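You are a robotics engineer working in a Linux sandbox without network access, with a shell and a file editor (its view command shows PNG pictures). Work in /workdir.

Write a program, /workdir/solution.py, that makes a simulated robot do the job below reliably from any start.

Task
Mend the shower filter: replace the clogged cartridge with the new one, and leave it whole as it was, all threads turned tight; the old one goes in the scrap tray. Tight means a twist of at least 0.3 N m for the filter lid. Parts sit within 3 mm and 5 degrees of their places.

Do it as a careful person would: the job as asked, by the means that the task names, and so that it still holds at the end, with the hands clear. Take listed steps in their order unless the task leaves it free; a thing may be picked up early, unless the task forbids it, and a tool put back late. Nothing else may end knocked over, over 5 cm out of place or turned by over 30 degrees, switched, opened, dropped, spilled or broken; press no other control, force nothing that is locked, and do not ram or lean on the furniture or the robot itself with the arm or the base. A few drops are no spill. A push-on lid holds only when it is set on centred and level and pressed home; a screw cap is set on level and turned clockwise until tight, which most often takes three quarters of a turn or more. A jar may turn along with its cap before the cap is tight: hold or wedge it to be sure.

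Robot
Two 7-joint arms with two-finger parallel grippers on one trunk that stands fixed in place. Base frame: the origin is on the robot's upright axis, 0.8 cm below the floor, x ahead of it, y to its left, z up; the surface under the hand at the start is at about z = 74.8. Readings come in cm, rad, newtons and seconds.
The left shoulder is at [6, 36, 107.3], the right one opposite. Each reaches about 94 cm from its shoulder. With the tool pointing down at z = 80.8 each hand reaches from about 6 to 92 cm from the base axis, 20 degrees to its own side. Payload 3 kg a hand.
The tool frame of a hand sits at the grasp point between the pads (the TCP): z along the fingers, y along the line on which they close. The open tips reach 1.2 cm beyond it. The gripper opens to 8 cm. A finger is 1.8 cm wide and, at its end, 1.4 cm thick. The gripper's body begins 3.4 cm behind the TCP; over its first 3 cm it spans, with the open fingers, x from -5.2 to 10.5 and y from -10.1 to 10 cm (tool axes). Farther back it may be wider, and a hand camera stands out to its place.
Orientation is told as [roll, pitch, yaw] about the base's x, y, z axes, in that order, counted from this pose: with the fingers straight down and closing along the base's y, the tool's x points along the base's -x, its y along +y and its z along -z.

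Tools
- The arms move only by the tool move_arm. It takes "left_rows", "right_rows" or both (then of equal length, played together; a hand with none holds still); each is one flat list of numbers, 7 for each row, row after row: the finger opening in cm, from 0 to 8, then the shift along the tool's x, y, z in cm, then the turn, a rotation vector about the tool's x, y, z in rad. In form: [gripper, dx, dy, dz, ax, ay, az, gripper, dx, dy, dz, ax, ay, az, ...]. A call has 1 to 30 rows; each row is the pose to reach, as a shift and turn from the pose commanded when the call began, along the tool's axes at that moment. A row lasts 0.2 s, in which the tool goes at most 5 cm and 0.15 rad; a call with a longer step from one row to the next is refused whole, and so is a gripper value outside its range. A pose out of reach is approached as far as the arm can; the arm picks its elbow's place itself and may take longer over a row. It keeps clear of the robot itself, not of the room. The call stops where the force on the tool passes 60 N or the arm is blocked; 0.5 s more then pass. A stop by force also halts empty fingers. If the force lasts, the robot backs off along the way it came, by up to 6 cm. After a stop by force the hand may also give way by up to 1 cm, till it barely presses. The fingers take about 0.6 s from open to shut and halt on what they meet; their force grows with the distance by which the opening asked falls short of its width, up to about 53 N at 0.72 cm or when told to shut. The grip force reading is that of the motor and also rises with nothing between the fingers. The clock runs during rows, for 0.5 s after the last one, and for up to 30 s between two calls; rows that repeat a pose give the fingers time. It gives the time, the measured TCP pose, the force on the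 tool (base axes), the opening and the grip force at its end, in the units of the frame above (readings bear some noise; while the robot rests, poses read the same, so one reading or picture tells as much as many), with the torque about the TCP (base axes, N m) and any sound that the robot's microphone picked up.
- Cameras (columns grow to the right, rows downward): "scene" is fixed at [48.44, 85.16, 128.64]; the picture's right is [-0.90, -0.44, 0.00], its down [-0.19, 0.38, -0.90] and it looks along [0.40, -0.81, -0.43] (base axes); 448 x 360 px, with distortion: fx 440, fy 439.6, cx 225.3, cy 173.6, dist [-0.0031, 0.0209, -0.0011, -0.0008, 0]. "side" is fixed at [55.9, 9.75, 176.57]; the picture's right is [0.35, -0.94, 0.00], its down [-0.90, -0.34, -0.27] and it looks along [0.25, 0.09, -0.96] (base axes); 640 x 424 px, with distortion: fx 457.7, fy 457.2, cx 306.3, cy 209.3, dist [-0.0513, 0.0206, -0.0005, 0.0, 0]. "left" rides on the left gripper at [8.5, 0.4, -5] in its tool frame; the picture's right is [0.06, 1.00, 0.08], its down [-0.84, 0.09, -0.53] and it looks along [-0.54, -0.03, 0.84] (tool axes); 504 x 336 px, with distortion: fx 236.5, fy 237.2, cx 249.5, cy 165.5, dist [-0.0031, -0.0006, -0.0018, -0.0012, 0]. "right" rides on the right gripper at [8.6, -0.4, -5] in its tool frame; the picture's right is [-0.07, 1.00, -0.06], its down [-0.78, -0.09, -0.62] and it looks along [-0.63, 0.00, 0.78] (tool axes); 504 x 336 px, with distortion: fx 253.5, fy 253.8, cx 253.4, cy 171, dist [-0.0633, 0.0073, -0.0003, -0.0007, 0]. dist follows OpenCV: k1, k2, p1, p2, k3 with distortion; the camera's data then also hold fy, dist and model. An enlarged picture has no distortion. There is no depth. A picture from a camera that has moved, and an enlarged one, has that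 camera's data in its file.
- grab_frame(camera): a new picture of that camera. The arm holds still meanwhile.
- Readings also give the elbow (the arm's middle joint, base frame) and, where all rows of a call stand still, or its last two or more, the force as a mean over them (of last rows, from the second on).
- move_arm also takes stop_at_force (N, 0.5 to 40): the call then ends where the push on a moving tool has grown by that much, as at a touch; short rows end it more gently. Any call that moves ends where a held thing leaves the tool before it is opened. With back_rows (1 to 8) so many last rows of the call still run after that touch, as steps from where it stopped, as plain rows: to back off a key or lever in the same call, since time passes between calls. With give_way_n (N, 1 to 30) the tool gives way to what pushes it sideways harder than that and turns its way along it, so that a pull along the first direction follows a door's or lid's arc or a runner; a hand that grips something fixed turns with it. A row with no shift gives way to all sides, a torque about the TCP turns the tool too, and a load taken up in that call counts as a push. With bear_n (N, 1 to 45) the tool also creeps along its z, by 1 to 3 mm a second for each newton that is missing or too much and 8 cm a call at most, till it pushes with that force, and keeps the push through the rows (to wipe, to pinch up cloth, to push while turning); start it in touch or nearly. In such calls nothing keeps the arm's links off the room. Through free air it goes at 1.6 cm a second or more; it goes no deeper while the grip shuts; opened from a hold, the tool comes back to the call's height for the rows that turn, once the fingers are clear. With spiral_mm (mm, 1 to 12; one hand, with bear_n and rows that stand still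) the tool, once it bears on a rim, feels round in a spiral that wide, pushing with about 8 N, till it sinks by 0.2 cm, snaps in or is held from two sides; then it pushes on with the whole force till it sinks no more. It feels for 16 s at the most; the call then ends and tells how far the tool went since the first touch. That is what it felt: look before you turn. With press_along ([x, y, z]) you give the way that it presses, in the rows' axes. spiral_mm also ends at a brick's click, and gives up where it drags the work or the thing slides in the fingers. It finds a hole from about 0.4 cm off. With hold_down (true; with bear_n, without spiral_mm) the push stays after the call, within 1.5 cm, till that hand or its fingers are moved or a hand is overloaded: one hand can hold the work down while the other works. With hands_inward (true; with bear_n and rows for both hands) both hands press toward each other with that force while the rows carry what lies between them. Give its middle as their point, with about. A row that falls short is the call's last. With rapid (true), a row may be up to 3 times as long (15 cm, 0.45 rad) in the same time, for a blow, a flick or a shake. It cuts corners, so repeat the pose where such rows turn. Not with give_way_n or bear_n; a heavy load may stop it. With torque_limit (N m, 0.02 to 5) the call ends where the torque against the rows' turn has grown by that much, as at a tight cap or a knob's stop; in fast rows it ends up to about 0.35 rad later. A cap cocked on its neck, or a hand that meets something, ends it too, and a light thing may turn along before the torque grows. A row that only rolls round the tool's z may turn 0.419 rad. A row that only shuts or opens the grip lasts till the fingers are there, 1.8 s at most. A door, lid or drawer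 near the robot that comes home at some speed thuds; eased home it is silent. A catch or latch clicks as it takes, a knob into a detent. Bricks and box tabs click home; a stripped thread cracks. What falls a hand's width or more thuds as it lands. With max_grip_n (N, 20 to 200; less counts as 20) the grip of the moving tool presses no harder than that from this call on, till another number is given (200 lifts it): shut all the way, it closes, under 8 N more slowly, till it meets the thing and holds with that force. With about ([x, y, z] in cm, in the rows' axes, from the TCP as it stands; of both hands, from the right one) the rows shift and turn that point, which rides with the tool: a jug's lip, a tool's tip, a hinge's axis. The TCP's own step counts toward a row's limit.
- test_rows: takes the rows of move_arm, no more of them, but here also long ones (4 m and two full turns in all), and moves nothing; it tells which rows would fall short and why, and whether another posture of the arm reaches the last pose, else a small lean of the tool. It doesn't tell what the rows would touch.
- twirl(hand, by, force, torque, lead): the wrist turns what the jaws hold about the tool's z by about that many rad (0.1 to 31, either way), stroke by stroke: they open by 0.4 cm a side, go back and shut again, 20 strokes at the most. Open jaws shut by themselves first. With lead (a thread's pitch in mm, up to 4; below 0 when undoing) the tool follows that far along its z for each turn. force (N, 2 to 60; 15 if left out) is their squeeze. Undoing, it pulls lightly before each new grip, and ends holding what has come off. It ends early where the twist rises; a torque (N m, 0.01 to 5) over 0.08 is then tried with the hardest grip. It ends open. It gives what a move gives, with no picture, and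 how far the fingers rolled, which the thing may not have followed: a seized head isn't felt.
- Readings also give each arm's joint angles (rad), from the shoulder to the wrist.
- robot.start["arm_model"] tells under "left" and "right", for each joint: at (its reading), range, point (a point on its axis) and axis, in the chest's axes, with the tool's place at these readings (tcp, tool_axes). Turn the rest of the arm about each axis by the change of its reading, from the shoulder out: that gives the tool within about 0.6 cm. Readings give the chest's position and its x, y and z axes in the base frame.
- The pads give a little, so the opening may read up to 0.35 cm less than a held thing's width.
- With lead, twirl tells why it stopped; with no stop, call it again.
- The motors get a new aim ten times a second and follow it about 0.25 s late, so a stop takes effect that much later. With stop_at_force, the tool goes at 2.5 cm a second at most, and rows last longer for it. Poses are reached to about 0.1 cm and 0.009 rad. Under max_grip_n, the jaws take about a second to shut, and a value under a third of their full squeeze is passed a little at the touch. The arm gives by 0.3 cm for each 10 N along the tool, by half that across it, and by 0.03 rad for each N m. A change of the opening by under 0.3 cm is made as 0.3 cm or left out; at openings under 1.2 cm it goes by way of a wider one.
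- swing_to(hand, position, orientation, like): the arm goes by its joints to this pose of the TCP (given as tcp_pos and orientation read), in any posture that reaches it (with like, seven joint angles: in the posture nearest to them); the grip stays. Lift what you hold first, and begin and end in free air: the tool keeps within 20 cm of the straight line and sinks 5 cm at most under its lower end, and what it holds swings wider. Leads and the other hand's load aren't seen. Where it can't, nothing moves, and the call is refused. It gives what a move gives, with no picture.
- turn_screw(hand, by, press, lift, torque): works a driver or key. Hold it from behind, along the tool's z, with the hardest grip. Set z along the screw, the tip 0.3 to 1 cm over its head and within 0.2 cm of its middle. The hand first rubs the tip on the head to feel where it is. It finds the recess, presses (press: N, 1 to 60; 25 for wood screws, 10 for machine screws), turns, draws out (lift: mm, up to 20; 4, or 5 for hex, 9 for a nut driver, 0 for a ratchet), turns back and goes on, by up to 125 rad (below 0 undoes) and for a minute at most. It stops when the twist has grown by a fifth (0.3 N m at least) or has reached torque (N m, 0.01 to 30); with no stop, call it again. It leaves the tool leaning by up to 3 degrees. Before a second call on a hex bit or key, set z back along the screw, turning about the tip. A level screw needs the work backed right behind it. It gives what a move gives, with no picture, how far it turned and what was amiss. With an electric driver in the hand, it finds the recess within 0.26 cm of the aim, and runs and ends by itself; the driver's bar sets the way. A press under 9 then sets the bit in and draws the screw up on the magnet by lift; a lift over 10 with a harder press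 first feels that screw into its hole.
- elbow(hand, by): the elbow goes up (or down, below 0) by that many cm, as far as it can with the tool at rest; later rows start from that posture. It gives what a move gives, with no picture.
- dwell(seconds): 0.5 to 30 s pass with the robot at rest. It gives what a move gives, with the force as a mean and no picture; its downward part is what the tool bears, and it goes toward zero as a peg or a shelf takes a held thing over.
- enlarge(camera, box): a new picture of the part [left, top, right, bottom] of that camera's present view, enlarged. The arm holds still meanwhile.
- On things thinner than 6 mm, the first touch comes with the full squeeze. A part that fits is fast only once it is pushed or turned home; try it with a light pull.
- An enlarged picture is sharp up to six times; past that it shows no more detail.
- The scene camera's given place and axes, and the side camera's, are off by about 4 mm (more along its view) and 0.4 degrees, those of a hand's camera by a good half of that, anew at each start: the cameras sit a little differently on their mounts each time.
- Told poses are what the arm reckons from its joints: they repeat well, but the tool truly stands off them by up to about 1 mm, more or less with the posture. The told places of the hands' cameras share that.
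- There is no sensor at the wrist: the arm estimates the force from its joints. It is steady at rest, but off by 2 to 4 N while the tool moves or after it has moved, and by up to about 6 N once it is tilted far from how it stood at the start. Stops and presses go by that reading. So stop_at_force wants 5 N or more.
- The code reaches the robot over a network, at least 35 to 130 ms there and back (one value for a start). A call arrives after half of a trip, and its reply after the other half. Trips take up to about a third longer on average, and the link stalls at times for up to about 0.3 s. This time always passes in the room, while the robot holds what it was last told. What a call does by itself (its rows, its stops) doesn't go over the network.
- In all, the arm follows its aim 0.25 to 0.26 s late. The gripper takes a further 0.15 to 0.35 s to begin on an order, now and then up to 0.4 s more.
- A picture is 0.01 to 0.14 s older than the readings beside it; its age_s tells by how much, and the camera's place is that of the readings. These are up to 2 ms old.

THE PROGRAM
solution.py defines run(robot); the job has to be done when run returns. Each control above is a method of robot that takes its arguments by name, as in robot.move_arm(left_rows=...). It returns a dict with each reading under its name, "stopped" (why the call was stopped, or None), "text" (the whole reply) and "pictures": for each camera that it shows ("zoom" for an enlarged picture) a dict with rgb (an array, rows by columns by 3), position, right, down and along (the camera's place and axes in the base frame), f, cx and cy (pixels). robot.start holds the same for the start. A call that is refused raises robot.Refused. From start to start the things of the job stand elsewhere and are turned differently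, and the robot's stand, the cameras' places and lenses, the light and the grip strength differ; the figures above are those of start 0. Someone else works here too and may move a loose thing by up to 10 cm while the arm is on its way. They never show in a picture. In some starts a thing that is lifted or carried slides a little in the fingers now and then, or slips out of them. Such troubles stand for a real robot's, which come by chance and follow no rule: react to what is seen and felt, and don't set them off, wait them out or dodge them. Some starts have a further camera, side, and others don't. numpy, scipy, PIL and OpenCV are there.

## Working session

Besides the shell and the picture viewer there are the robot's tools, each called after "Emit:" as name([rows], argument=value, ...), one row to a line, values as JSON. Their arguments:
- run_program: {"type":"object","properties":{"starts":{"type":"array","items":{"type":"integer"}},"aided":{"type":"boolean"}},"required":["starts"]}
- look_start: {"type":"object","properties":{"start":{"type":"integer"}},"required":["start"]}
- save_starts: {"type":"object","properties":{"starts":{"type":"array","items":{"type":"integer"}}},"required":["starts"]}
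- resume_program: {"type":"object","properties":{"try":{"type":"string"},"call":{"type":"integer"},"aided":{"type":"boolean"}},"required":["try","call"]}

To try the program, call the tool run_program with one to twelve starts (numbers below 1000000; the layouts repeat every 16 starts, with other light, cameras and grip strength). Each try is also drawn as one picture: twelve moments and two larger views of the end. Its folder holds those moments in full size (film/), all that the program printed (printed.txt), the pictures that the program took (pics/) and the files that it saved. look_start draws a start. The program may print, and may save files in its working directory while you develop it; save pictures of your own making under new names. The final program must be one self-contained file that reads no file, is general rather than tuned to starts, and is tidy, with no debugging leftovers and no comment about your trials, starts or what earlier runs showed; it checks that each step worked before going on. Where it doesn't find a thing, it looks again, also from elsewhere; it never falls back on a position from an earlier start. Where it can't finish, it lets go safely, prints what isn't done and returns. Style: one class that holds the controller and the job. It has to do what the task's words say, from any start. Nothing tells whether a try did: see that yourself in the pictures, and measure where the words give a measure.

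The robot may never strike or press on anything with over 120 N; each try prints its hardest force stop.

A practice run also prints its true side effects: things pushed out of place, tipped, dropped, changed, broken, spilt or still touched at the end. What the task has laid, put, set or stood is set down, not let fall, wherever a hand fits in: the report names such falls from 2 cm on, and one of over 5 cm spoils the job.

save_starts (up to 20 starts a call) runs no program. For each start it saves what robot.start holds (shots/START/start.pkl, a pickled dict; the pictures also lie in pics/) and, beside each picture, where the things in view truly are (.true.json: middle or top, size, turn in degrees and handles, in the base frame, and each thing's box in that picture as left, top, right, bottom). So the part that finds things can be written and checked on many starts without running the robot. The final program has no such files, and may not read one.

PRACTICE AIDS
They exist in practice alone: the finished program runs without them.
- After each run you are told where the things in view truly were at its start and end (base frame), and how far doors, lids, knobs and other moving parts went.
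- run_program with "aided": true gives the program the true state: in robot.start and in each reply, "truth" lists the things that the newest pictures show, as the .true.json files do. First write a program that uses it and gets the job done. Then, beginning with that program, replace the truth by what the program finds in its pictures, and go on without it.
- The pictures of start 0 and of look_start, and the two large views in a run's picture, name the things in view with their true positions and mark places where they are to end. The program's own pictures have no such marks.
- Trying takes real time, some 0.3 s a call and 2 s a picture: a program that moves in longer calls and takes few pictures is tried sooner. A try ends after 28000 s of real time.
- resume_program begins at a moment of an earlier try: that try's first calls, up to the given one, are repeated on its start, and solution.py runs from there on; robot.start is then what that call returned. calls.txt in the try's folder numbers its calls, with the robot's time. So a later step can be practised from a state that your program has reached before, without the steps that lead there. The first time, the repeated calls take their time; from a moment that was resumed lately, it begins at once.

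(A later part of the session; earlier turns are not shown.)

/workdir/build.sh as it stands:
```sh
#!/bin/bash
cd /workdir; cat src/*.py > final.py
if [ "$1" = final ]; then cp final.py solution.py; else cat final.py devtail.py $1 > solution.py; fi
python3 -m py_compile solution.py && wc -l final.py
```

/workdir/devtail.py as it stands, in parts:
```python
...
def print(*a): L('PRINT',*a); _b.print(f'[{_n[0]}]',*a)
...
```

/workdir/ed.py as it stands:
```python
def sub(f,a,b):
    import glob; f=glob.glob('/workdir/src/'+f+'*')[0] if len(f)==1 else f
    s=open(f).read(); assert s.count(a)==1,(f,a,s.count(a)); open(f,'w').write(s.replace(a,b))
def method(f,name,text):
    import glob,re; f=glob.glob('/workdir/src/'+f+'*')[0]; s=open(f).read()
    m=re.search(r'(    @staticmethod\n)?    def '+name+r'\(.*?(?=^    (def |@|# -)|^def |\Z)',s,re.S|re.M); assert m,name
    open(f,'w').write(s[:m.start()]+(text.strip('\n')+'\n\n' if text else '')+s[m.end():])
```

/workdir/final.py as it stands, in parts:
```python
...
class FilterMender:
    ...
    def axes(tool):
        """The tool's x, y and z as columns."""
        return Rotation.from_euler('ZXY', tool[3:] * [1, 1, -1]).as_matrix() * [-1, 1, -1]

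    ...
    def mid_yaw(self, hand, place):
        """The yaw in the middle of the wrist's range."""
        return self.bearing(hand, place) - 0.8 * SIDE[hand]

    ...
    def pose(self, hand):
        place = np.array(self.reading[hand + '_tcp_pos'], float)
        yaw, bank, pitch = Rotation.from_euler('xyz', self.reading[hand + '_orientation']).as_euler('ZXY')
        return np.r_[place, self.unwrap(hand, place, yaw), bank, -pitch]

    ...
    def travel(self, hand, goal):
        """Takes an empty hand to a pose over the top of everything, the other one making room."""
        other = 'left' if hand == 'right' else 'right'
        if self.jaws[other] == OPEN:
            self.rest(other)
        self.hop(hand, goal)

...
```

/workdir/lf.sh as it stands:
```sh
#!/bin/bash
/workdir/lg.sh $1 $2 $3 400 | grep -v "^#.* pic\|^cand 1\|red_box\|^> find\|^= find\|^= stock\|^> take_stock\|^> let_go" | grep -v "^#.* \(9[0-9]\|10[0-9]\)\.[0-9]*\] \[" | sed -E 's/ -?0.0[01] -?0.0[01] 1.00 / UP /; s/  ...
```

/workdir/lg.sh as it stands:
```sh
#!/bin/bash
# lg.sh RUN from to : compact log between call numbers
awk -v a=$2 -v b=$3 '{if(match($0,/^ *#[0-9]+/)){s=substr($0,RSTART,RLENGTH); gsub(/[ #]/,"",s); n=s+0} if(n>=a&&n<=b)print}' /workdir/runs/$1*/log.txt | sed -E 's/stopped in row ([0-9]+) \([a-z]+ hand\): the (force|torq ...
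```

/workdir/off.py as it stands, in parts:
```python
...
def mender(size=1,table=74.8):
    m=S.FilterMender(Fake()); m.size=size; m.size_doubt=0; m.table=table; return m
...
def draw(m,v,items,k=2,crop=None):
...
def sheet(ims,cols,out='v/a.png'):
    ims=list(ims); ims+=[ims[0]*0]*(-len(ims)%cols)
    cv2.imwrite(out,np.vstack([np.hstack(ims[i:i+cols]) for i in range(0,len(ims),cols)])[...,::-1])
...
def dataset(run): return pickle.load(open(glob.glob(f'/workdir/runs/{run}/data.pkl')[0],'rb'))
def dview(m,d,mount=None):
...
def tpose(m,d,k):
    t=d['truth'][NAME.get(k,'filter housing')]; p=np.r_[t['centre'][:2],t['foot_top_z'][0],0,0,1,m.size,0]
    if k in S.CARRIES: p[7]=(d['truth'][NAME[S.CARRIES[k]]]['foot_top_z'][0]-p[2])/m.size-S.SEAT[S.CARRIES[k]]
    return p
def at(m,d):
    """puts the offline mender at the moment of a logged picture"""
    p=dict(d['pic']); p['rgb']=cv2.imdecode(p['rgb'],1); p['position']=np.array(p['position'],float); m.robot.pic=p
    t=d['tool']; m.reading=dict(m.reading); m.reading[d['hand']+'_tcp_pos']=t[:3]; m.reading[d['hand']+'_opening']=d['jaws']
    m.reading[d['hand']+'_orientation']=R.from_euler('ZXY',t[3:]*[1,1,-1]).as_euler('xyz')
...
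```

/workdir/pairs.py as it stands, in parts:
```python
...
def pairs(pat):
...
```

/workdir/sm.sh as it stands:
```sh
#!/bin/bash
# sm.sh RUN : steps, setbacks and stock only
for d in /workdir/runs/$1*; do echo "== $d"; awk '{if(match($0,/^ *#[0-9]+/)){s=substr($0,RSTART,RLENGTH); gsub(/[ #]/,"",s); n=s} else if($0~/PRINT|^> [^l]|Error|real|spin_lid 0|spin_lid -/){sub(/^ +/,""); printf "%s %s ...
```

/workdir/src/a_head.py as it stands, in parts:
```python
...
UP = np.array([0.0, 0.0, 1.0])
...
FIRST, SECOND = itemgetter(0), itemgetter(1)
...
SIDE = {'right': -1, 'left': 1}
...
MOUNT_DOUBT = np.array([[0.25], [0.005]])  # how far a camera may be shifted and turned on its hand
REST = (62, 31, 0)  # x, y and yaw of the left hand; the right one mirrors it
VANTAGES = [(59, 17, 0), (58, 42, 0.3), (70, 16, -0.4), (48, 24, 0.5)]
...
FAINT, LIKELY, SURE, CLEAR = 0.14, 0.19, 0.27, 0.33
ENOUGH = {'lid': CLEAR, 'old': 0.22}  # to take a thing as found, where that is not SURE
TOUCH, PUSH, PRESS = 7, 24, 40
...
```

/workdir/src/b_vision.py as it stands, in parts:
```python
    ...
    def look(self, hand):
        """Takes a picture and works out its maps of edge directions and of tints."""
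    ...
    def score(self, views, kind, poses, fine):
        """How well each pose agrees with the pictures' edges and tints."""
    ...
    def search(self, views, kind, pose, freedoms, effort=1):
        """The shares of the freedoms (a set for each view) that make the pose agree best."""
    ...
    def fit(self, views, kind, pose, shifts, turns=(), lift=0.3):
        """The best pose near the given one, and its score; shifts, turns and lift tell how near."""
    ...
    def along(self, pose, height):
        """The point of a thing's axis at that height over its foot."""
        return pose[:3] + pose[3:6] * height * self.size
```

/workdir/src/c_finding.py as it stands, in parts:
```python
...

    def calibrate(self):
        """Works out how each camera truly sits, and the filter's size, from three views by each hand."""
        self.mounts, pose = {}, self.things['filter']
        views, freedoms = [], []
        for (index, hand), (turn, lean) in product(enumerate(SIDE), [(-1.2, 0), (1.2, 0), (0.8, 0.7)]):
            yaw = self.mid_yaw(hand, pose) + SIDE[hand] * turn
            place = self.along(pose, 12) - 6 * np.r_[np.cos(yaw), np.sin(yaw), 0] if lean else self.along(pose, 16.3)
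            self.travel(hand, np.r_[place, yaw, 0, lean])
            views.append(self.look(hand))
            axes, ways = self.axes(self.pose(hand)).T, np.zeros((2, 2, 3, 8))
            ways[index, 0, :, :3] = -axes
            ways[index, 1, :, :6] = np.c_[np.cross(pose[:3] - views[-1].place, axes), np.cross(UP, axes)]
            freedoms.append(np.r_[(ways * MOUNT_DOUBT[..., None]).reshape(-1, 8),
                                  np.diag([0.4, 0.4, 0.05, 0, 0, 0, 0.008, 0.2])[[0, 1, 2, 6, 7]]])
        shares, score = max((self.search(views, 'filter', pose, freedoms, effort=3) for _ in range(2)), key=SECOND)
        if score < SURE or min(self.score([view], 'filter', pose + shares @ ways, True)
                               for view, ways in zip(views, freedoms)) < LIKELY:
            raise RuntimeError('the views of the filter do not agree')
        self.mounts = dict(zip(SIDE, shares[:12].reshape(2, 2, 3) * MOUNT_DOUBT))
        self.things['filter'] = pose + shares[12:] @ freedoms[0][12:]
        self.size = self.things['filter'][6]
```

Emit:
run_program(starts=[106,112,113,114,115,116,117,118,119,120,121,122], aided=true)

```text
start 106: the program ran to its end; ended at 727 s after 345 calls; force stops 0; side effects: none; picture: runs/042_start106/film.png
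truly, at the start (base frame, cm): new cartridge middle [77.6, 28.0, 80.5], turned 4.0 degrees; filter lid middle [79.0, 11.5, 85.6], turned -81.0 degrees; scrap tray top [82.5, -7.2, 76.1], turned -100.0 degrees; scrap tray middle [82.5, -7.2, 77.2], turned -100.0 degrees; filter housing middle [79.0, 11.5, 79.8], turned -81.0 degrees; shower filter kit board middle [81.8, 9.2, 75.1], turned -87.0 degrees
truly, at the end (base frame, cm): new cartridge middle [78.9, 11.7, 81.4], turned -29.0 degrees; filter lid middle [79.0, 11.7, 85.6], turned 177.0 degrees; clogged cartridge middle [83.0, -7.2, 80.9], turned 16.0 degrees; scrap tray top [82.5, -7.2, 76.1], turned -100.0 degrees; filter housing middle [79.0, 11.7, 79.8], turned 3.0 degrees; shower filter kit board middle [81.8, 9.2, 75.1], turned -87.0 degrees; scrap tray middle [82.5, -7.2, 77.2], turned -100.0 degrees
[170] Setback: the new cartridge has slipped out.
[345] The filter is mended.

start 112: the program ran to its end; ended at 866 s after 378 calls; force stops 0; side effects: none; picture: runs/042_start112/film.png
truly, at the start (base frame, cm): new cartridge middle [74.9, 33.3, 80.8], turned -83.0 degrees; filter lid middle [78.9, 15.1, 86.1], turned -121.0 degrees; scrap tray top [82.0, -5.0, 76.4], turned 97.0 degrees; scrap tray middle [82.0, -5.0, 77.6], turned 97.0 degrees; filter housing middle [78.9, 15.1, 80.1], turned -74.0 degrees
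truly, at the end (base frame, cm): new cartridge middle [79.1, 15.2, 81.6], turned -106.0 degrees; filter lid middle [79.0, 15.3, 85.8], turned -82.0 degrees; clogged cartridge middle [82.6, -4.7, 81.2], turned -71.0 degrees; scrap tray top [82.0, -5.0, 76.4], turned 97.0 degrees; filter housing middle [79.0, 15.3, 80.1], turned -69.0 degrees; shower filter kit board middle [81.0, 12.8, 75.4], turned -83.0 degrees; scrap tray middle [82.0, -5.0, 77.6], turned 97.0 degrees
[141] Setback: the old cartridge has slipped out.
[240] Setback: the lid is not where it was.
[378] The filter is mended.

start 113: the program ran to its end; ended at 638 s after 299 calls; force stops 0; side effects: none; picture: runs/042_start113/film.png
truly, at the start (base frame, cm): new cartridge middle [77.6, 34.0, 80.0], turned 126.0 degrees; filter lid middle [80.3, 11.2, 85.1], turned 141.0 degrees; scrap tray top [82.5, -8.2, 75.7], turned 93.0 degrees; scrap tray middle [82.5, -8.2, 76.8], turned 93.0 degrees; filter housing middle [80.3, 11.2, 79.3], turned -101.0 degrees; shower filter kit board middle [82.5, 10.3, 74.8], turned -87.0 degrees
truly, at the end (base frame, cm): new cartridge middle [80.3, 11.4, 80.8], turned 103.0 degrees; filter lid middle [80.5, 11.3, 84.9], turned -42.0 degrees; clogged cartridge middle [82.1, -8.0, 80.4], turned -84.0 degrees; scrap tray top [82.5, -8.2, 75.7], turned 93.0 degrees; filter housing middle [80.5, 11.3, 79.3], turned -88.0 degrees; shower filter kit board middle [82.5, 10.3, 74.8], turned -87.0 degrees; scrap tray middle [82.5, -8.2, 76.8], turned 93.0 degrees
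[299] The filter is mended.

start 114: the program ran to its end; ended at 1045 s after 468 calls; force stops 0; side effects: none; picture: runs/042_start114/film.png
truly, at the start (base frame, cm): new cartridge middle [82.5, 22.1, 80.6], turned -123.0 degrees; filter lid middle [80.1, 5.9, 85.3], turned -106.0 degrees; scrap tray top [84.3, -12.0, 76.5], turned 87.0 degrees; filter housing middle [80.1, 5.9, 79.9], turned -106.0 degrees; scrap tray middle [84.3, -12.0, 77.7], turned 87.0 degrees
truly, at the end (base frame, cm): new cartridge middle [80.5, 5.8, 81.4], turned -153.0 degrees; filter lid middle [80.5, 5.9, 85.3], turned 105.0 degrees; clogged cartridge middle [84.6, -11.6, 81.0], turned 109.0 degrees; scrap tray top [84.3, -12.0, 76.5], turned 87.0 degrees; filter housing middle [80.5, 5.9, 79.9], turned 96.0 degrees; scrap tray middle [84.3, -12.0, 77.7], turned 87.0 degrees
[76] Setback: the filter is not where it was.
[125] Setback: the lid is still on its thread.
[468] The filter is mended.

start 115: the program ran to its end; ended at 870 s after 418 calls; force stops 0; side effects: none; picture: runs/042_start115/film.png
truly, at the start (base frame, cm): new cartridge middle [77.5, 32.2, 79.8], turned -42.0 degrees; filter lid middle [80.3, 14.0, 84.2], turned -85.0 degrees; scrap tray top [84.3, -2.3, 75.9], turned 97.0 degrees
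truly, at the end (base frame, cm): new cartridge middle [80.5, 14.1, 80.5], turned -48.0 degrees; filter lid middle [80.4, 14.2, 84.2], turned 1.0 degrees; clogged cartridge middle [84.2, -2.2, 80.1], turned 94.0 degrees; scrap tray top [84.3, -2.3, 75.9], turned 97.0 degrees; filter housing middle [80.4, 14.2, 79.1], turned 123.0 degrees; shower filter kit board middle [82.7, 13.7, 74.9], turned -84.0 degrees
[273] Setback: the lid does not go on the housing.
[418] The filter is mended.

start 116: the program ran to its end; ended at 948 s after 450 calls; force stops 0; side effects: none; picture: runs/042_start116/film.png
truly, at the start (base frame, cm): new cartridge middle [75.3, 31.4, 80.3], turned -102.0 degrees; filter lid middle [80.3, 11.8, 85.5], turned 15.0 degrees; scrap tray top [83.8, -3.6, 75.9], turned 97.0 degrees
truly, at the end (base frame, cm): new cartridge middle [80.6, 11.9, 81.2], turned -115.0 degrees; filter lid middle [80.5, 11.9, 85.4], turned 84.0 degrees; clogged cartridge middle [83.9, -3.4, 80.7], turned -93.0 degrees; scrap tray top [83.8, -3.6, 75.9], turned 97.0 degrees; filter housing middle [80.5, 11.9, 79.6], turned -70.0 degrees; shower filter kit board middle [81.3, 14.1, 75.0], turned -83.0 degrees
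[142] Setback: the old cartridge has slid to the fingertips.
[270] Setback: the new cartridge does not go on the housing.
[450] The filter is mended.

start 117: the program ran to its end; ended at 987 s after 432 calls; force stops 0; side effects: none; picture: runs/042_start117/film.png
truly, at the start (base frame, cm): new cartridge middle [79.8, 30.0, 79.4], turned -106.0 degrees; filter lid middle [79.2, 4.7, 84.8], turned 161.0 degrees; scrap tray top [82.2, -10.7, 74.9], turned 85.0 degrees; scrap tray middle [82.2, -10.7, 76.0], turned 85.0 degrees; filter housing middle [79.2, 4.7, 78.6], turned -91.0 degrees; shower filter kit board middle [82.8, 5.9, 73.9], turned -89.0 degrees
truly, at the end (base frame, cm): new cartridge middle [79.4, 4.8, 80.2], turned -114.0 degrees; filter lid middle [79.4, 4.8, 84.6], turned 143.0 degrees; clogged cartridge middle [82.5, -10.4, 79.8], turned 1.0 degrees; scrap tray top [82.2, -10.7, 74.9], turned 85.0 degrees; scrap tray middle [82.2, -10.7, 76.0], turned 85.0 degrees; filter housing middle [79.4, 4.8, 78.6], turned 9.0 degrees; shower filter kit board middle [82.8, 5.9, 73.9], turned -89.0 degrees
[77] Setback: the filter is not where it was.
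[219] Setback: the lid is not where it was.
[432] The filter is mended.

start 118: the program ran to its end; ended at 760 s after 362 calls; force stops 1, the hardest at 62 N; side effects: none; picture: runs/042_start118/film.png
truly, at the start (base frame, cm): new cartridge middle [76.8, 35.2, 80.9], turned 50.0 degrees; filter lid middle [80.2, 11.2, 85.9], turned -70.0 degrees; scrap tray top [83.8, -4.3, 76.5], turned 98.0 degrees; scrap tray middle [83.8, -4.3, 77.6], turned 98.0 degrees; filter housing middle [80.2, 11.2, 80.1], turned -70.0 degrees; shower filter kit board middle [82.6, 12.6, 75.5], turned -84.0 degrees
truly, at the end (base frame, cm): new cartridge middle [80.3, 11.2, 81.7], turned 26.0 degrees; filter lid middle [80.3, 11.2, 85.9], turned -31.0 degrees; clogged cartridge middle [83.9, -4.5, 81.3], turned -174.0 degrees; scrap tray top [83.8, -4.3, 76.5], turned 98.0 degrees; filter housing middle [80.3, 11.3, 80.1], turned 179.0 degrees; shower filter kit board middle [82.6, 12.6, 75.5], turned -84.0 degrees; scrap tray middle [83.8, -4.3, 77.6], turned 98.0 degrees
[362] The filter is mended.

start 119: the program ran to its end; ended at 716 s after 327 calls; force stops 0; side effects: none; picture: runs/042_start119/film.png
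truly, at the start (base frame, cm): new cartridge middle [76.7, 28.5, 79.3], turned 9.0 degrees; filter lid middle [77.9, 3.6, 84.2], turned 36.0 degrees; scrap tray top [82.1, -13.1, 75.2], turned 104.0 degrees; scrap tray middle [82.1, -13.1, 76.4], turned 104.0 degrees; filter housing middle [77.9, 3.7, 78.6], turned -88.0 degrees
truly, at the end (base frame, cm): new cartridge middle [78.0, 3.4, 80.1], turned -46.0 degrees; filter lid middle [78.0, 3.5, 84.1], turned -88.0 degrees; clogged cartridge middle [81.7, -13.1, 79.7], turned -28.0 degrees; scrap tray top [82.1, -13.1, 75.2], turned 104.0 degrees; scrap tray middle [82.1, -13.1, 76.4], turned 104.0 degrees; filter housing middle [78.0, 3.5, 78.6], turned -82.0 degrees; shower filter kit board middle [81.5, 6.0, 74.1], turned -87.0 degrees
[327] The filter is mended.

start 120: the program ran to its end; ended at 1466 s after 582 calls; force stops 0; side effects: filter housing was pushed out of place; picture: runs/042_start120/film.png
truly, at the start (base frame, cm): new cartridge middle [81.4, 13.1, 78.9], turned 65.0 degrees; filter lid middle [80.6, -5.6, 83.4], turned -91.0 degrees; scrap tray top [82.7, -21.6, 74.9], turned 85.0 degrees; filter housing middle [80.6, -5.6, 78.2], turned -91.0 degrees; scrap tray middle [82.7, -21.6, 76.0], turned 85.0 degrees
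truly, at the end (base frame, cm): new cartridge middle [81.4, 13.1, 78.9], turned 65.0 degrees; filter lid middle [61.4, -10.6, 82.3], turned -131.0 degrees; scrap tray top [82.8, -21.6, 74.9], turned 85.0 degrees; filter housing middle [61.4, -10.6, 77.1], turned -131.0 degrees; scrap tray middle [82.8, -21.6, 76.0], turned 85.0 degrees
[91] Setback: the filter has slipped out.
[130] Setback: the filter is not where it was.
[170] Setback: the views of the filter do not agree.
[217] Setback: the views of the filter do not agree.
[260] Setback: the views of the filter do not agree.
[307] Setback: the views of the filter do not agree.
[346] Setback: the views of the filter do not agree.
[393] Setback: the views of the filter do not agree.
[442] Setback: the views of the filter do not agree.
[489] Setback: the views of the filter do not agree.
[538] Setback: the views of the filter do not agree.
[581] Setback: the views of the filter do not agree.
[582] Not done: getting the filter, taking the lid off, putting the old cartridge in the tray, seating the new cartridge, screwing the lid tight, putting the filter back.

start 121: the program ran to its end; ended at 747 s after 347 calls; force stops 0; side effects: none; picture: runs/042_start121/film.png
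truly, at the start (base frame, cm): new cartridge middle [81.7, 11.7, 79.1], turned -171.0 degrees; filter lid middle [82.8, -11.7, 84.0], turned -101.0 degrees; scrap tray top [83.7, -25.7, 74.8], turned 88.0 degrees; filter housing middle [82.8, -11.7, 78.4], turned -101.0 degrees; scrap tray middle [83.7, -25.7, 76.0], turned 88.0 degrees
truly, at the end (base frame, cm): new cartridge middle [83.0, -12.0, 79.9], turned 171.0 degrees; filter lid middle [83.0, -11.9, 84.0], turned 41.0 degrees; clogged cartridge middle [84.3, -25.7, 79.5], turned -92.0 degrees; scrap tray top [83.7, -25.7, 74.8], turned 88.0 degrees; scrap tray middle [83.7, -25.7, 76.0], turned 88.0 degrees; filter housing middle [83.0, -11.9, 78.4], turned -91.0 degrees; shower filter kit board middle [85.5, -9.0, 73.8], turned -90.0 degrees
[134] Setback: the lid has slipped out.
[347] The filter is mended.

start 122: the program ran to its end; ended at 634 s after 290 calls; force stops 0; side effects: none; picture: runs/042_start122/film.png
truly, at the start (base frame, cm): new cartridge middle [77.6, 28.0, 80.5], turned 4.0 degrees; filter lid middle [79.0, 11.5, 85.6], turned -81.0 degrees; scrap tray top [82.5, -7.2, 76.1], turned -100.0 degrees; scrap tray middle [82.5, -7.2, 77.2], turned -100.0 degrees
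truly, at the end (base frame, cm): new cartridge middle [79.1, 11.4, 81.4], turned 1.0 degrees; filter lid middle [79.0, 11.4, 85.6], turned -151.0 degrees; clogged cartridge middle [82.7, -7.3, 80.9], turned -86.0 degrees; scrap tray top [82.6, -7.2, 76.1], turned -100.0 degrees; filter housing middle [79.0, 11.4, 79.8], turned -72.0 degrees; shower filter kit board middle [81.8, 9.2, 75.1], turned -87.0 degrees; scrap tray middle [82.6, -7.2, 77.2], turned -100.0 degrees
[290] The filter is mended.
```

```bash
cd /workdir && ./sm.sh 042_start120 | cut -c1-500; ./lg.sh 042_start120 0 171 210 | grep -v "^#.* pic\|red_box\|^> find\|^> let" | grep -v "^#.* \(9[0-9]\|10[0-9]\)\.[0-9]*\] \[" | grep -v "^cand 1" | cut -c1-190 | head -90
```

```text
== /workdir/runs/042_start120
2 > take_stock; 77 > get_ready; 91 PRINT Setback: the filter has slipped out.; 93 > take_stock; 115 > get_ready; 130 PRINT Setback: the filter is not where it was.; 132 > take_stock; 153 > get_ready; 170 PRINT Setback: the views of the filter do not agree.; 171 > take_stock; 200 > get_ready; 217 PRINT Setback: the views of the filter do not agree.; 218 > take_stock; 243 > get_ready; 260 PRINT Setback: the views of the filter do not agree.; 261 > take_stock; 290 > get_ready; 307 PRINT Setback: th
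> take_stock
cand 2 filter 0.48 [80.5 -5.6 80.8] 0| 0.45 [80.4 -5.6 80.8] 0| 0.39 [80.4 -5.8 80.9] 0|
= fit_resting lid ([80.83 -5.47 73.62 -0.23 -0.23 0.95 0.89 0.00],0.12) truth@11 [80.6 -5.6] foot 80.8 tilt 0 yaw -91.0
= find filter
cand 2 new 0.27 [81.1 13.2 79.2] 0| 0.22 [80.5 12.8 80.6] 0| 0.06 [83.7 10.1 79.4] 0|
cand 2 new 0.12 [100.    5.8  79.4] 13| 0.11 [98.2  4.6 80.7] 0| 0.08 [98.4  3.8 79.4] 0|
cand 2 new 0.07 [78.4 -9.7 80.6] 0| 0.05 [79.7 -9.6 76.9] 90| 0.04 [80.8 -9.2 77. ] 90|
cand 2 new 0.08 [85.3 -4.9 76.9] 90| 0.08 [ 85.3 -10.3  77. ] 90| 0.07 [88.2 -5.4 78.2] 90|
cand 2 new 0.25 [81.5 13.3 79.2] 0| 0.23 [80.6 12.8 80.5] 0| 0.07 [82.   9.7 76.9] 90|
cand 2 new 0.10 [79.1 -8.4 80.5] 0| 0.07 [ 80.7 -11.7  76.9] 90| 0.06 [ 80.8 -11.7  76.9] 90|
cand 2 new 0.04 [54.5 -5.2 77. ] 90| 0.04 [56.8 -7.6 77. ] 90| 0.03 [ 49.8 -13.6  80.6] 0|
cand 2 new 0.05 [ 49.7 -10.1  78.1] 90| 0.04 [ 56.2 -10.8  77. ] 90| 0.03 [ 49.2 -15.8  80.6] 0|
cand 2 new 0.13 [97.8  4.6 81.1] 0| 0.12 [100.3   4.6  79.5] 0| 0.09 [99.9  4.7 80.6] 0|
cand 2 new 0.15 [99.2  6.  80.1] 14| 0.15 [99.5  5.9 79.8] 14| 0.08 [102.5   4.4  77. ] 90|
cand 2 new 0.27 [81.1 13.2 79.2] 0| 0.24 [80.6 12.9 80.6] 0| 0.07 [82.   9.8 76.9] 90|
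cand 2 new 0.04 [61.4 50.3 77. ] 90| 0.04 [61.7 50.3 77. ] 90| 0.04 [61.4 46.4 77. ] 90|
= find new
= stock filter {'filter': '[80.49 -5.61 74.62 UP 0.91 0.00]' 'new': '[81.11 13.23 74.62 0.00 0.00 1.00 0.89 0.00]'} [81.82 -21.49] {'new cartridge': ([81.4 13.1 78.9] 0) 'filter lid': ([80.6
> get_ready
#79 t201.4 l n16 [65.91 0.01 80.11] [-0.002 -0.004 0.0] F [0.3 -2.0 0.4] tw -0.14 o 8.0 
#80 t206.1 l n24 [65.94 -0.08 74.66] [0.002 0.005 -0.002] F [0.6 -0.9 -0.3] tw 0.03 o 8.0 STOP21 force
#81 t207.3 l n14 [65.94 -0.1 74.65] [0.0 0.004 -0.002] F [0.3 -1.1 -0.2] tw -0.11 o 8.0 STOP4 force
> take filter [65.99 0.00] False
= fit_resting filter ([80.26 -5.76 74.64 UP 0.90 0.05],0.53) truth@84 [80.6 -5.6] foot 74.5 tilt 0 yaw -91.0 | part@84 foot 80.8 yaw -91.0
#85 t215.5 r n1 [80.4 -5.79 88.88] [0.002 -0.236 0.386] F [1.0 -1.1 2.0] tw 0.06 o 8.0 
#86 t218.1 r n10 [80.18 -5.74 84.25] [0.002 -0.236 0.386] F [0.5 0.7 0.3] tw -0.04 o 8.0 
= fit_resting filter ([80.37 -5.72 74.64 UP 0.91 0.01],0.47) truth@87 [80.6 -5.6] foot 74.5 tilt 0 yaw -91.0 | part@87 foot 80.8 yaw -91.0
#88 t220.5 r n3 [80.2 -5.79 84.33] [0.003 -0.246 0.386] F [0.4 -0.2 2.9] tw -0.05 o 5.35 
> lift
#89 t221.6 r n3 [80.14 -5.78 85.9] [0.002 -0.244 0.386] F [1.4 1.0 -1.4] tw -0.12 o 5.35 
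= fit filter ([80.10 -5.75 76.23 0.00 -0.00 1.00 0.89 0.24],0.43) truth@90 [80.5 -5.6] foot 76.1 tilt 1 yaw -91.0 | part@90 foot 82.3 yaw -91.0
= fit filter ([79.86 -5.84 76.55 0.03 0.01 1.00 0.89 0.00],0.47) truth@90 [80.5 -5.6] foot 76.1 tilt 1 yaw -91.0 | part@90 foot 82.3 yaw -91.0
> set_down [65.99 0.00] 73.45
#91 t224.1 r n17 [75.98 -3.94 86.24] [0.002 -0.258 0.388] F [2.3 2.1 2.6] tw -0.05 o 1.04 stopped in row 6 (right hand): the held thing left the tool; the commanded pose is now the
PRINT Setback: the filter has slipped out.
#92 t226.6 r n3 [75.99 -3.96 86.22] [0.002 -0.258 0.389] F [1.8 -0.7 0.9] tw -0.03 o 8.0 
> take_stock
cand 2 filter 0.45 [66.2 -3.  76. ] 90| 0.22 [60.5 -2.3 76.1] 90| 0.13 [64.  -2.9 76.2] 90|
= fit_resting lid ([71.39 -3.28 76.14 -1.00 -0.10 0.00 0.89 0.45],0.03) truth@102 [63.0 -2.6] foot 72.5 tilt 89 yaw -94.0
= find filter
cand 2 new 0.29 [81.3 13.2 78.7] 0| 0.06 [82.7 15.7 75.4] 90| 0.06 [82.5 15.  75.4] 90|
cand 2 new 0.08 [66.3 -0.3 75.4] 90| 0.05 [63.3  0.9 78.9] 0| 0.05 [57.5 -1.5 78.9] 0|
= find new
= stock filter {'filter': '[71.83 -3.51 75.97 -1.00 0.10 0.00 0.89 0.45]' 'new': '[81.26 13.22 74.47 UP 0.89 0.00]'} [82.61 -21.47] {'new cartridge': ([81.4 13.1 78.9] 0) 'filter lid': ([63.
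> get_ready
> take filter [65.99 6.00] False
#116 t286.3 r n15 [62.91 -2.62 82.05] [0.002 -0.454 -0.093] F [1.4 -1.1 1.9] tw 0.01 o 8.0 
= fit_resting filter ([71.63 -3.39 76.26 -1.00 0.09 0.00 0.89 0.30],0.56) truth@117 [68.2 -3.0] foot 72.6 tilt 89 yaw -94.0 | part@117 foot 72.5 yaw -94.0
#118 t287.3 r n1 [62.65 -2.67 80.76] [0.002 -0.447 -0.101] F [0.7 0.8 0.7] tw -0.07 o 8.0 
#119 t289.9 r n10 [62.64 -2.56 76.24] [0.002 -0.447 -0.091] F [0.9 -0.4 2.3] tw 0.01 o 8.0 
#120 t291.5 r n3 [62.64 -2.54 76.25] [0.002 -0.447 -0.091] F [1.0 -0.4 2.5] tw 0.04 o 5.4 
> lift
#121 t292.6 r n3 [62.67 -2.54 78.99] [0.002 -0.445 -0.091] F [-0.1 0.9 -0.5] tw -0.02 o 5.4 
= fit filter ([71.69 -3.24 78.97 -1.00 0.09 0.00 0.89 0.28],0.07) truth@122 [68.2 -2.9] foot 75.3 tilt 89 yaw -95.0 | part@122 foot 75.2 yaw -95.0
= fit filter ([72.31 -3.31 81.12 -0.98 0.09 -0.20 0.89 0.22],0.54) truth@122 [68.2 -2.9] foot 75.3 tilt 89 yaw -95.0 | part@122 foot 75.2 yaw -95.0
> set_down [62.99 -14.00] 73.45
#123 t298.2 r n24 [62.81 -10.48 86.36] [0.004 0.791 -0.882] F [1.6 1.8 -3.4] tw 0.04 o 5.39 
#124 t300.8 r n10 [62.79 -13.85 86.34] [0.003 1.328 -1.23] F [1.2 1.3 -2.1] tw 0.07 o 5.39 
= fit filter ([63.00 -14.03 76.39 -0.00 0.00 1.00 0.89 0.16],0.60) truth@125 [62.4 -12.7] foot 76.3 tilt 12 yaw -139.0 | part@125 foot 82.4 yaw -139.0
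= fit filter ([63.03 -13.96 75.98 0.00 -0.00 1.00 0.89 0.36],0.34) truth@125 [62.4 -12.7] foot 76.3 tilt 12 yaw -139.0 | part@125 foot 82.4 yaw -139.0
#126 t301.9 r n2 [62.84 -13.9 86.17] [0.003 1.326 -1.23] F [2.0 1.0 -0.7] tw 0.20 o 5.39 
#127 t305.0 r n18 [62.83 -13.81 83.21] [-0.026 1.332 -1.26] F [2.7 0.4 1.3] tw 0.12 o 5.39 STOP13 force
#128 t306.1 r n12 [62.78 -13.86 83.21] [0.0 1.339 -1.234] F [2.0 0.7 1.5] tw 0.09 o 5.39 STOP3 force
> release filter [62.95 -13.94 73.26 0.00 -0.01 1.00 0.89 0.16]
> unhand right filter
#129 t307.7 r n3 [62.78 -13.86 83.2] [0.0 1.339 -1.234] F [1.7 0.6 0.4] tw 0.10 o 7.99 
= fit_resting filter ([63.24 -14.73 73.45 UP 0.89 0.25],0.05) truth@130 [61.4 -10.6] foot 73.4 tilt 0 yaw -131.0 | part@130 foot 79.6 yaw -131.0
PRINT Setback: the filter is not where it was.
> take_stock
cand 2 filter 0.44 [ 61.3 -10.7  79.1] 0| 0.13 [57.5 -8.8 76.1] 90| 0.11 [ 63.5 -11.7  76.2] 90|
= fit_resting lid ([61.30 -9.81 73.47 UP 0.89 0.02],0.04) truth@141 [61.4 -10.6] foot 79.6 tilt 0 yaw -131.0
= find filter
cand 2 new 0.29 [81.2 13.2 78.7] 0| 0.06 [82.6 15.7 75.4] 90| 0.06 [82.4 14.9 75.4] 90|
cand 2 new 0.05 [55.4 -5.4 75.4] 90| 0.04 [59.1 -4.2 77.7] 0| 0.04 [63.  -7.3 75.4] 90|
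= find new
= stock filter {'filter': '[61.33 -10.69 73.41 UP 0.89 0.02]' 'new': '[81.20 13.24 74.47 0.00 0.00 1.00 0.89 0.00]'} [82.38 -21.50] {'new cartridge': ([81.4 13.1 78.9] 0) 'filter lid': ([61.
> get_ready
> calibrate
#155 t371.9 r n4 [61.32 -10.6 87.88] [0.005 -0.002 2.428] F [-0.3 0.3 0.8] tw -0.02 o 7.99 
#158 t378.9 r n5 [61.26 -10.56 87.89] [0.002 0.002 0.033] F [0.6 1.5 1.2] tw -0.05 o 7.99 
#160 t383.6 r n20 [55.93 -13.18 84.1] [-0.003 -0.7 0.429] F [1.1 0.2 3.4] tw -0.05 o 7.99 
#164 t395.8 l n9 [61.4 -10.76 87.91] [0.0 0.007 -2.698] F [0.7 -1.3 -0.5] tw 0.06 o 8.0 
#167 t402.8 l n5 [61.3 -10.76 87.91] [-0.003 0.0 -0.305] F [-0.2 -0.7 1.2] tw 0.00 o 8.0 
#169 t407.6 l n20 [56.75 -6.84 84.06] [0.0 -0.695 -0.702] F [0.9 0.7 0.6] tw -0.10 o 8.0 
PRINT Setback: the views of the filter do not agree.
> take_stock
```

```bash
cd /workdir && cat > t6.py <<'EOF'
from off import *
np.set_printoptions(precision=2,suppress=True,linewidth=200)
D=dataset('042_start120')
for d in D[:2]: print({k:v for k,v in d['pic'].items() if k in('f','fy','cx','cy','dist','model')})
E=[d for d in D if 153<d['n']<=170]; m=mender(E[0]['size'],E[0]['table']); ims=[]
for d in E:
    v=dview(m,d); p=tpose(m,d,'filter'); q,s=m.fit([v],'filter',p,np.eye(3)*.4); ims.append(draw(m,v,[('filter',p)],k=1,crop=220)); v.tints=v.tints*0+1
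    print(d['n'],d['hand'],(q-p)[:3]@m.axes(d['tool']),q[7],s,m.score([v],'filter',q,True))
sheet(ims,6)
EOF
python3 t6.py
```

```text
{'f': 190.9, 'cx': 245.6, 'cy': 167.6, 'fy': 191.0, 'dist': array([-0.02,  0.01, -0.  ,  0.  ,  0.  ]), 'model': 'radial'}
{'f': 194.3, 'cx': 253.8, 'cy': 160.7, 'fy': 195.1, 'dist': array([-0.02,  0.02,  0.  ,  0.  ,  0.  ]), 'model': 'radial'}
156 right [ 0.51  0.2  -0.35] 0.08196882602405729 0.582659077419849 [0.58]
159 right [ 0.34 -0.07 -0.27] 0.1687545647774889 0.5016336592957831 [0.53]
161 right [ 0.37 -0.27  0.09] 0.5529707618797645 0.5349422830050108 [0.53]
165 left [ 0.52  0.21 -0.18] 0.07317744769189771 0.5482844414371106 [0.57]
168 left [ 0.36  0.24 -0.14] 0.16946329389447923 0.5077192508355521 [0.56]
170 left [ 0.29  0.33 -0.07] 0.08741519122301308 0.547745626480853 [0.55]
```

View /workdir/v/a.png

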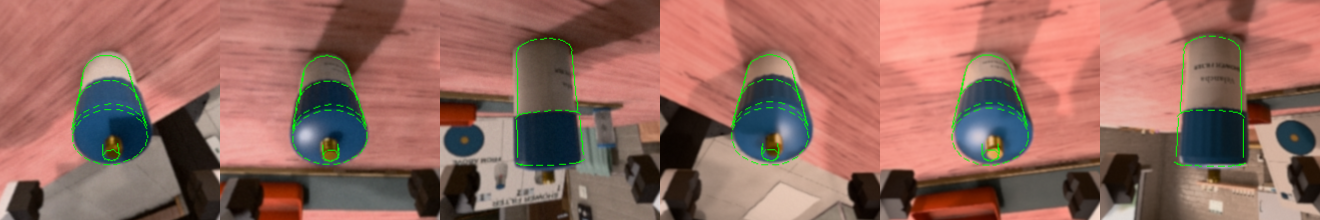

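```bash
cd /workdir && cat > t7.py <<'EOF'
from off import *
np.set_printoptions(precision=2,suppress=True,linewidth=200)
D=dataset('042_start120')
E=[d for d in D if 153<d['n']<=170]; m=mender(E[0]['size'],E[0]['table'])
s0=m.search
def s(views,kind,pose,fr,effort=1):
    r=s0(views,kind,pose,fr,effort); print(r, np.array([m.score([v],'filter',pose+r[0]@w,True)[0] for v,w in zip(views,fr)])); return r
m.search=s
seq=iter(E); m.things['filter']=np.array([61.33,-10.69,73.41,0,0,1,.89,.02]); m.travel=lambda h,g: at(m,next(seq))
try: m.calibrate()
except RuntimeError as e: print(e)
print(m.size,E[0]['truth']['filter housing'],E[0]['truth']['filter lid'])
sheet([draw(m,dview(m,d),[('filter',tpose(m,d,'filter'))],k=3,crop=440) for d in E[1:3]],2)
EOF
python3 t7.py
```

```text
(array([-1.37, -0.72,  0.22,  0.49,  0.48, -2.66, -1.53, -1.13, -0.51,  0.66,  0.2 ,  1.75,  0.29, -0.2 , -0.14,  0.49,  1.19]), 0.4180952784908574) [0.58 0.49 0.3  0.12 0.5  0.52]
(array([-1.46, -0.63,  0.43,  0.59,  0.56, -2.33, -1.56, -1.09, -0.35,  0.76,  0.2 ,  1.81,  0.28, -0.2 , -0.22,  0.33,  1.11]), 0.4174654258945338) [0.58 0.49 0.29 0.12 0.5  0.53]
the views of the filter do not agree
0.8877887788778879 {'name': 'filter housing', 'centre': [61.4, -10.6, 77.1], 'size': [5.3, 5.3, 7.3], 'yaw': -131.0, 'tilt': 0, 'foot_top_z': [73.4, 80.7], 'n': 156} {'name': 'filter lid', 'centre': [61.4, -10.6, 82.3], 'size': [5.5, 5.5, 5.3], 'yaw': -131.0, 'tilt': 0, 'foot_top_z': [79.6, 84.9], 'n': 156}
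```

View /workdir/v/a.png

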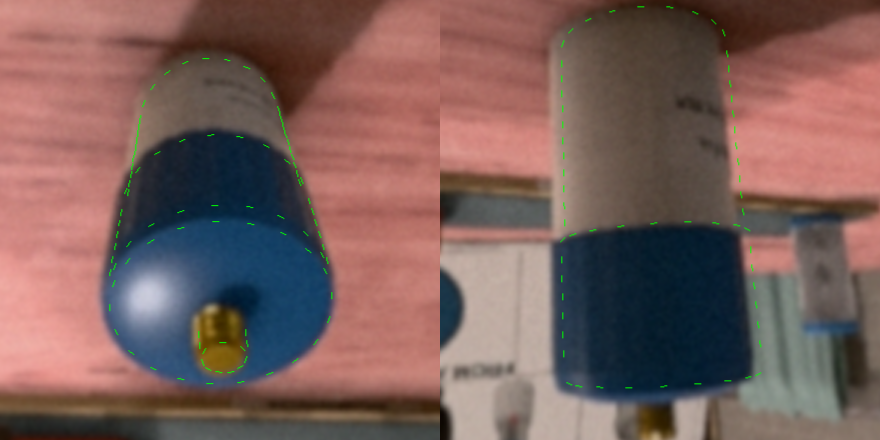

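```bash
cd /workdir && cat > e1.py <<'EOF'
from ed import *
method('c','calibrate','''
    def calibrate(self):
        """Works out how each camera truly sits, and the filter's size, from three views by each hand."""
        self.mounts, pose = {}, self.things['filter']
        views, freedoms = [], []
        of_filter = np.diag([0.4, 0.4, 0.05, 0, 0, 0, 0.008, 0.2])[[0, 1, 2, 6, 7]]
        for (index, hand), (turn, lean) in product(enumerate(SIDE), [(-1.2, 0), (1.2, 0), (0.8, 0.7)]):
            yaw = self.mid_yaw(hand, pose) + SIDE[hand] * turn
            place = self.along(pose, 12) - 6 * np.r_[np.cos(yaw), np.sin(yaw), 0] if lean else self.along(pose, 16.3)
            self.travel(hand, np.r_[place, yaw, 0, lean])
            views.append(self.look(hand))
            axes, ways = self.axes(self.pose(hand)).T, np.zeros((2, 2, 3, 8))
            ways[index, 0, :, :3] = -axes
            ways[index, 1, :, :6] = np.c_[np.cross(pose[:3] - views[-1].place, axes), np.cross(UP, axes)]
            of_arm = SIDE[hand] * ARM_DOUBT * np.eye(8)[:2]
            freedoms.append(np.r_[(ways * MOUNT_DOUBT[..., None]).reshape(-1, 8), of_arm, of_filter])
        shares, _ = max((self.search(views, 'filter', pose, freedoms, effort=3) for _ in range(2)), key=SECOND)
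        for view, ways in zip(views, freedoms):
            if self.fit([view], 'filter', pose + shares @ ways, 0.1 * np.eye(3))[1] < SURE:
                raise RuntimeError('the views of the filter do not agree')
        self.mounts = dict(zip(SIDE, shares[:12].reshape(2, 2, 3) * MOUNT_DOUBT))
        self.things['filter'] = pose + shares[-5:] @ of_filter
        self.size = self.things['filter'][6]
''')
sub('a',"REST = (62","ARM_DOUBT = 0.06  # how far a hand may be from where its arm reckons\nREST = (62")
sub('a',"'old': 0.22}","'old': 0.22, 'new': 0.22}")
EOF
python3 e1.py; ./build.sh; python3 t7.py | cut -c1-250; cat > t8.py <<'EOF'
from pairs import *
np.set_printoptions(precision=2,suppress=True,linewidth=200)
D=dataset('042_start120'); d=[d for d in D if d['n']==122][0]; m=mender(d['size'],d['table']); v=dview(m,d); p=d['fits'][0][1]
a,c,dn=m.axes(d['tool']).T
for k in (.1,.15,.2,.3): print(k,*m.fit([v],'filter',p,[k*a,k/2*c,k*dn],lift=k))
x=[x for x in pairs(['042_start120']) if x.kind=='new' and x.true][3]; V=[dview(m,d) for d in x.ds]; p=tpose(m,x.ds[1],'new')
for v in V:
    q,s=m.fit([v],'new',p,.3*np.eye(3)); v.tints=v.tints*0+1; print(q,s,m.score([v],'new',q,True))
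EOF
python3 t8.py
```

```text
1188 final.py
(array([-0.09, -0.2 ,  0.08, -0.22, -0.56,  0.67, -1.12, -0.47, -0.34,  0.6 , -0.39,  1.25, -0.4 ,  2.84,  0.49, -0.1 ,  1.33,  1.23,  0.09]), 0.4864377920955172) [0.57 0.22 0.53 0.55 0.5  0.54]
(array([-0.08, -0.2 ,  0.13, -0.25, -0.62,  0.68, -1.13, -0.41, -0.34,  0.7 , -0.33,  1.4 , -0.42,  2.82,  0.49, -0.1 ,  1.27,  1.2 ,  0.1 ]), 0.48650844291596046) [0.57 0.22 0.53 0.55 0.5  0.54]
(array([ 0.84, -0.7 ,  0.93,  0.69]), 0.572106433833609) [0.57]
(array([-3.  ,  1.64,  0.56,  0.38]), 0.4578877635788559) [0.46]
(array([-1.68, -0.98, -1.74,  1.06]), 0.5327091842401224) [0.53]
(array([0.66, 0.46, 0.48, 0.63]), 0.545357632236451) [0.55]
(array([-1.28,  0.  ,  0.54,  0.75]), 0.506670345217954) [0.51]
(array([-0.72,  0.83,  0.57,  0.21]), 0.5466276700379419) [0.55]
0.8995906007497932 {'name': 'filter housing', 'centre': [61.4, -10.6, 77.1], 'size': [5.3, 5.3, 7.3], 'yaw': -131.0, 'tilt': 0, 'foot_top_z': [73.4, 80.7], 'n': 156} {'name': 'filter lid', 'centre': [61.4, -10.6, 82.3], 'size': [5.5, 5.5, 5.3], 'yaw'
0.1 [71.7  -3.24 78.97 -1.    0.09  0.    0.89  0.29] 0.07023290634155273
0.15 [71.72 -3.22 78.96 -1.    0.09  0.    0.89  0.3 ] 0.0767499552275005
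0.2 [71.72 -3.22 78.96 -1.    0.09  0.    0.89  0.31] 0.07690223693847656
0.3 [71.74 -3.22 78.96 -1.    0.09  0.    0.89  0.33] 0.0770599485698499
[81.5  13.62 74.69  0.    0.    1.    0.89  0.  ] 0.36369826199150346 [0.4]
[81.08 13.13 74.67  0.    0.    1.    0.89  0.  ] 0.43195654529788574 [0.48]
```

```bash
cd /workdir && ./lf.sh 042_start115 205 226 170 | head -30; echo; ./lf.sh 042_start116 195 214 170 | head -30
```

```text
#205 l n24 [63.94 -0.27 86.35] [-0.002 -0.007 -0.049] F [0.2 -2.0 -1.2] tw -0.07 o 3.95 STOP6 force
#206 l n23 [63.97 -0.24 86.28] [-0.002 -0.009 -0.049] F [-1.6 -2.1 -1.8] tw -0.01 o 3.95 STOP4 force
#207 l n17 [64.05 -0.27 82.84] [0.0 0.0 -0.049] F [0.2 -1.6 0.1] tw -0.03 o 3.95 STOP17 force
#208 l n8 [64.03 -0.22 82.84] [-0.002 -0.005 -0.049] F [1.1 -2.1 0.3] tw 0.08 o 3.95 STOP8 force
#209 l n1 [63.94 -0.17 82.95] [-0.002 -0.003 -0.049] F [-0.6 -1.1 -1.5] tw 0.01 o 3.95 
> release loaded [64.05 -0.21 74.56 UP 0.87 0.56]
> unhand left loaded
#210 l n3 [63.94 -0.18 82.98] [0.004 0.0 -0.047] F [-0.7 -2.1 1.7] tw 0.01 o 7.95 
= rest loaded ([63.88 -0.08 74.33 UP 0.87 0.83],0.47) T [63.8 -0.1] foot 74.3 tilt 0 yaw 130.0 |  foot 75.7 yaw -42.0
#212 l n4 [63.9 -0.19 89.0] [0.004 0.0 -0.049] F [-1.2 -2.1 -1.2] tw 0.01 o 7.95 
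> press_home
#213 l n15 [63.92 -0.09 88.19] [0.0 0.0 -0.555] F [-2.4 -2.1 0.0] tw 0.03 o 7.95 
= rest loaded ([63.92 -0.09 74.35 UP 0.87 0.86],0.51) T [63.8 -0.1] foot 74.3 tilt 0 yaw 130.0 |  foot 75.7 yaw -42.0
#215 l n3 [63.91 -0.09 88.18] [0.0 0.0 -0.555] F [-2.4 -2.3 -0.1] tw 0.02 o 0.0 
#216 l n1 [63.91 -0.09 88.18] [0.0 0.0 -0.555] F [-2.2 -2.3 -0.2] tw 0.02 o 0.0 
#217 l n16 [63.98 -0.13 85.54] [0.0 0.002 -0.564] F [0.3 0.6 -0.2] tw -0.03 o 0.0 STOP13 force
#218 l n10 [63.99 -0.11 85.22] [0.0 -0.003 -0.564] F [-0.8 0.6 -0.5] tw 0.04 o 0.0 STOP5 force
#219 l n8 [63.92 -0.09 85.0] [0.0 -0.002 -0.555] F [0.0 -1.5 0.2] tw -0.06 o 0.0 STOP5 force
#220 l n7 [63.96 -0.13 84.86] [0.002 -0.007 -0.555] F [0.5 -0.4 -0.1] tw -0.04 o 0.0 STOP5 force
#221 l n14 [64.24 -0.21 84.86] [0.0 -0.007 -0.553] F [-2.3 -0.5 3.8] tw 0.03 o 0.0 STOP14 force
#222 l n14 [64.33 -0.25 84.88] [-0.002 -0.005 -0.554] F [0.5 0.9 3.6] tw -0.03 o 0.0 STOP13 force
#223 l n3 [63.7 -0.08 88.08] [0.002 0.002 -0.562] F [0.0 -2.7 0.5] tw 0.05 o 0.0 
#224 l n3 [63.7 -0.1 88.12] [0.002 0.002 -0.562] F [0.5 -2.8 0.5] tw 0.04 o 7.99 
> close_filter
> put_on lid
> take lid [63.92 -0.09] True

#195 r n23 [83.96 -3.54 89.66] [0.0 -0.606 0.974] F [0.6 -0.6 0.2] tw 0.14 o 4.4 
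= fit old ([84.06 -3.38 80.78 UP 1.01 0.00],0.54) T [84.0 -3.4] foot 80.8 tilt 1 yaw -93.0
= fit old ([84.04 -3.41 80.77 UP 1.01 0.00],0.54) T [84.0 -3.4] foot 80.8 tilt 1 yaw -93.0
#197 r n2 [83.95 -3.53 89.83] [0.0 -0.607 0.974] F [0.6 -0.5 -0.4] tw 0.13 o 4.4 
#198 r n24 [83.94 -3.52 84.8] [-0.002 -0.6 0.975] F [2.1 0.5 1.9] tw 0.23 o 4.4 STOP20 force
#199 r n12 [83.86 -3.53 84.75] [-0.009 -0.605 0.977] F [0.8 -0.5 2.1] tw 0.23 o 4.4 STOP5 force
> release old [84.01 -3.42 75.87 UP 1.01 0.00]
> unhand right old
#200 r n3 [83.87 -3.54 84.71] [-0.002 -0.602 0.974] F [2.5 0.1 0.1] tw 0.22 o 8.0 
= rest old ([83.99 -3.35 75.90 UP 1.01 0.00],0.51) T [83.9 -3.4] foot 75.9 tilt 0 yaw -93.0
= rest old ([83.98 -3.38 75.74 UP 1.01 0.00],0.44) T [83.9 -3.4] foot 75.9 tilt 0 yaw -93.0
> insert_new
> put_on new
> take new [65.86 -0.33] False
#206 l n8 [75.39 31.42 89.7] [0.003 -0.002 -0.066] F [2.8 1.7 -0.5] tw 0.09 o 7.94 
= rest new ([75.35 31.39 75.57 UP 1.01 0.00],0.42) T [75.3 31.4] foot 75.6 tilt 0 yaw -102.0
#208 l n1 [75.34 31.32 88.05] [-0.002 0.005 -0.066] F [1.0 0.5 -0.7] tw 0.08 o 7.94 
#209 l n9 [75.37 31.45 83.64] [0.003 -0.002 -0.066] F [2.0 0.1 0.6] tw 0.07 o 7.94 
= rest new ([75.38 31.34 75.57 UP 1.01 0.00],0.43) T [75.3 31.4] foot 75.6 tilt 0 yaw -102.0
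#211 l n3 [75.37 31.44 83.65] [0.003 -0.002 -0.066] F [1.7 0.8 0.2] tw 0.08 o 4.43 
> lift
#212 l n3 [75.36 31.42 85.43] [0.003 -0.002 -0.066] F [1.4 0.5 -3.0] tw 0.19 o 4.43 
= fit new ([75.46 31.48 77.29 UP 1.01 0.00],0.41) T [75.3 31.4] foot 77.3 tilt 0 yaw -102.0
= fit new ([75.49 31.48 77.29 UP 1.01 0.00],0.41) T [75.3 31.4] foot 77.3 tilt 0 yaw -102.0
#214 l n24 [68.81 9.91 85.57] [0.003 -0.002 -0.066] F [2.4 0.9 -1.4] tw 0.10 o 4.43 
```

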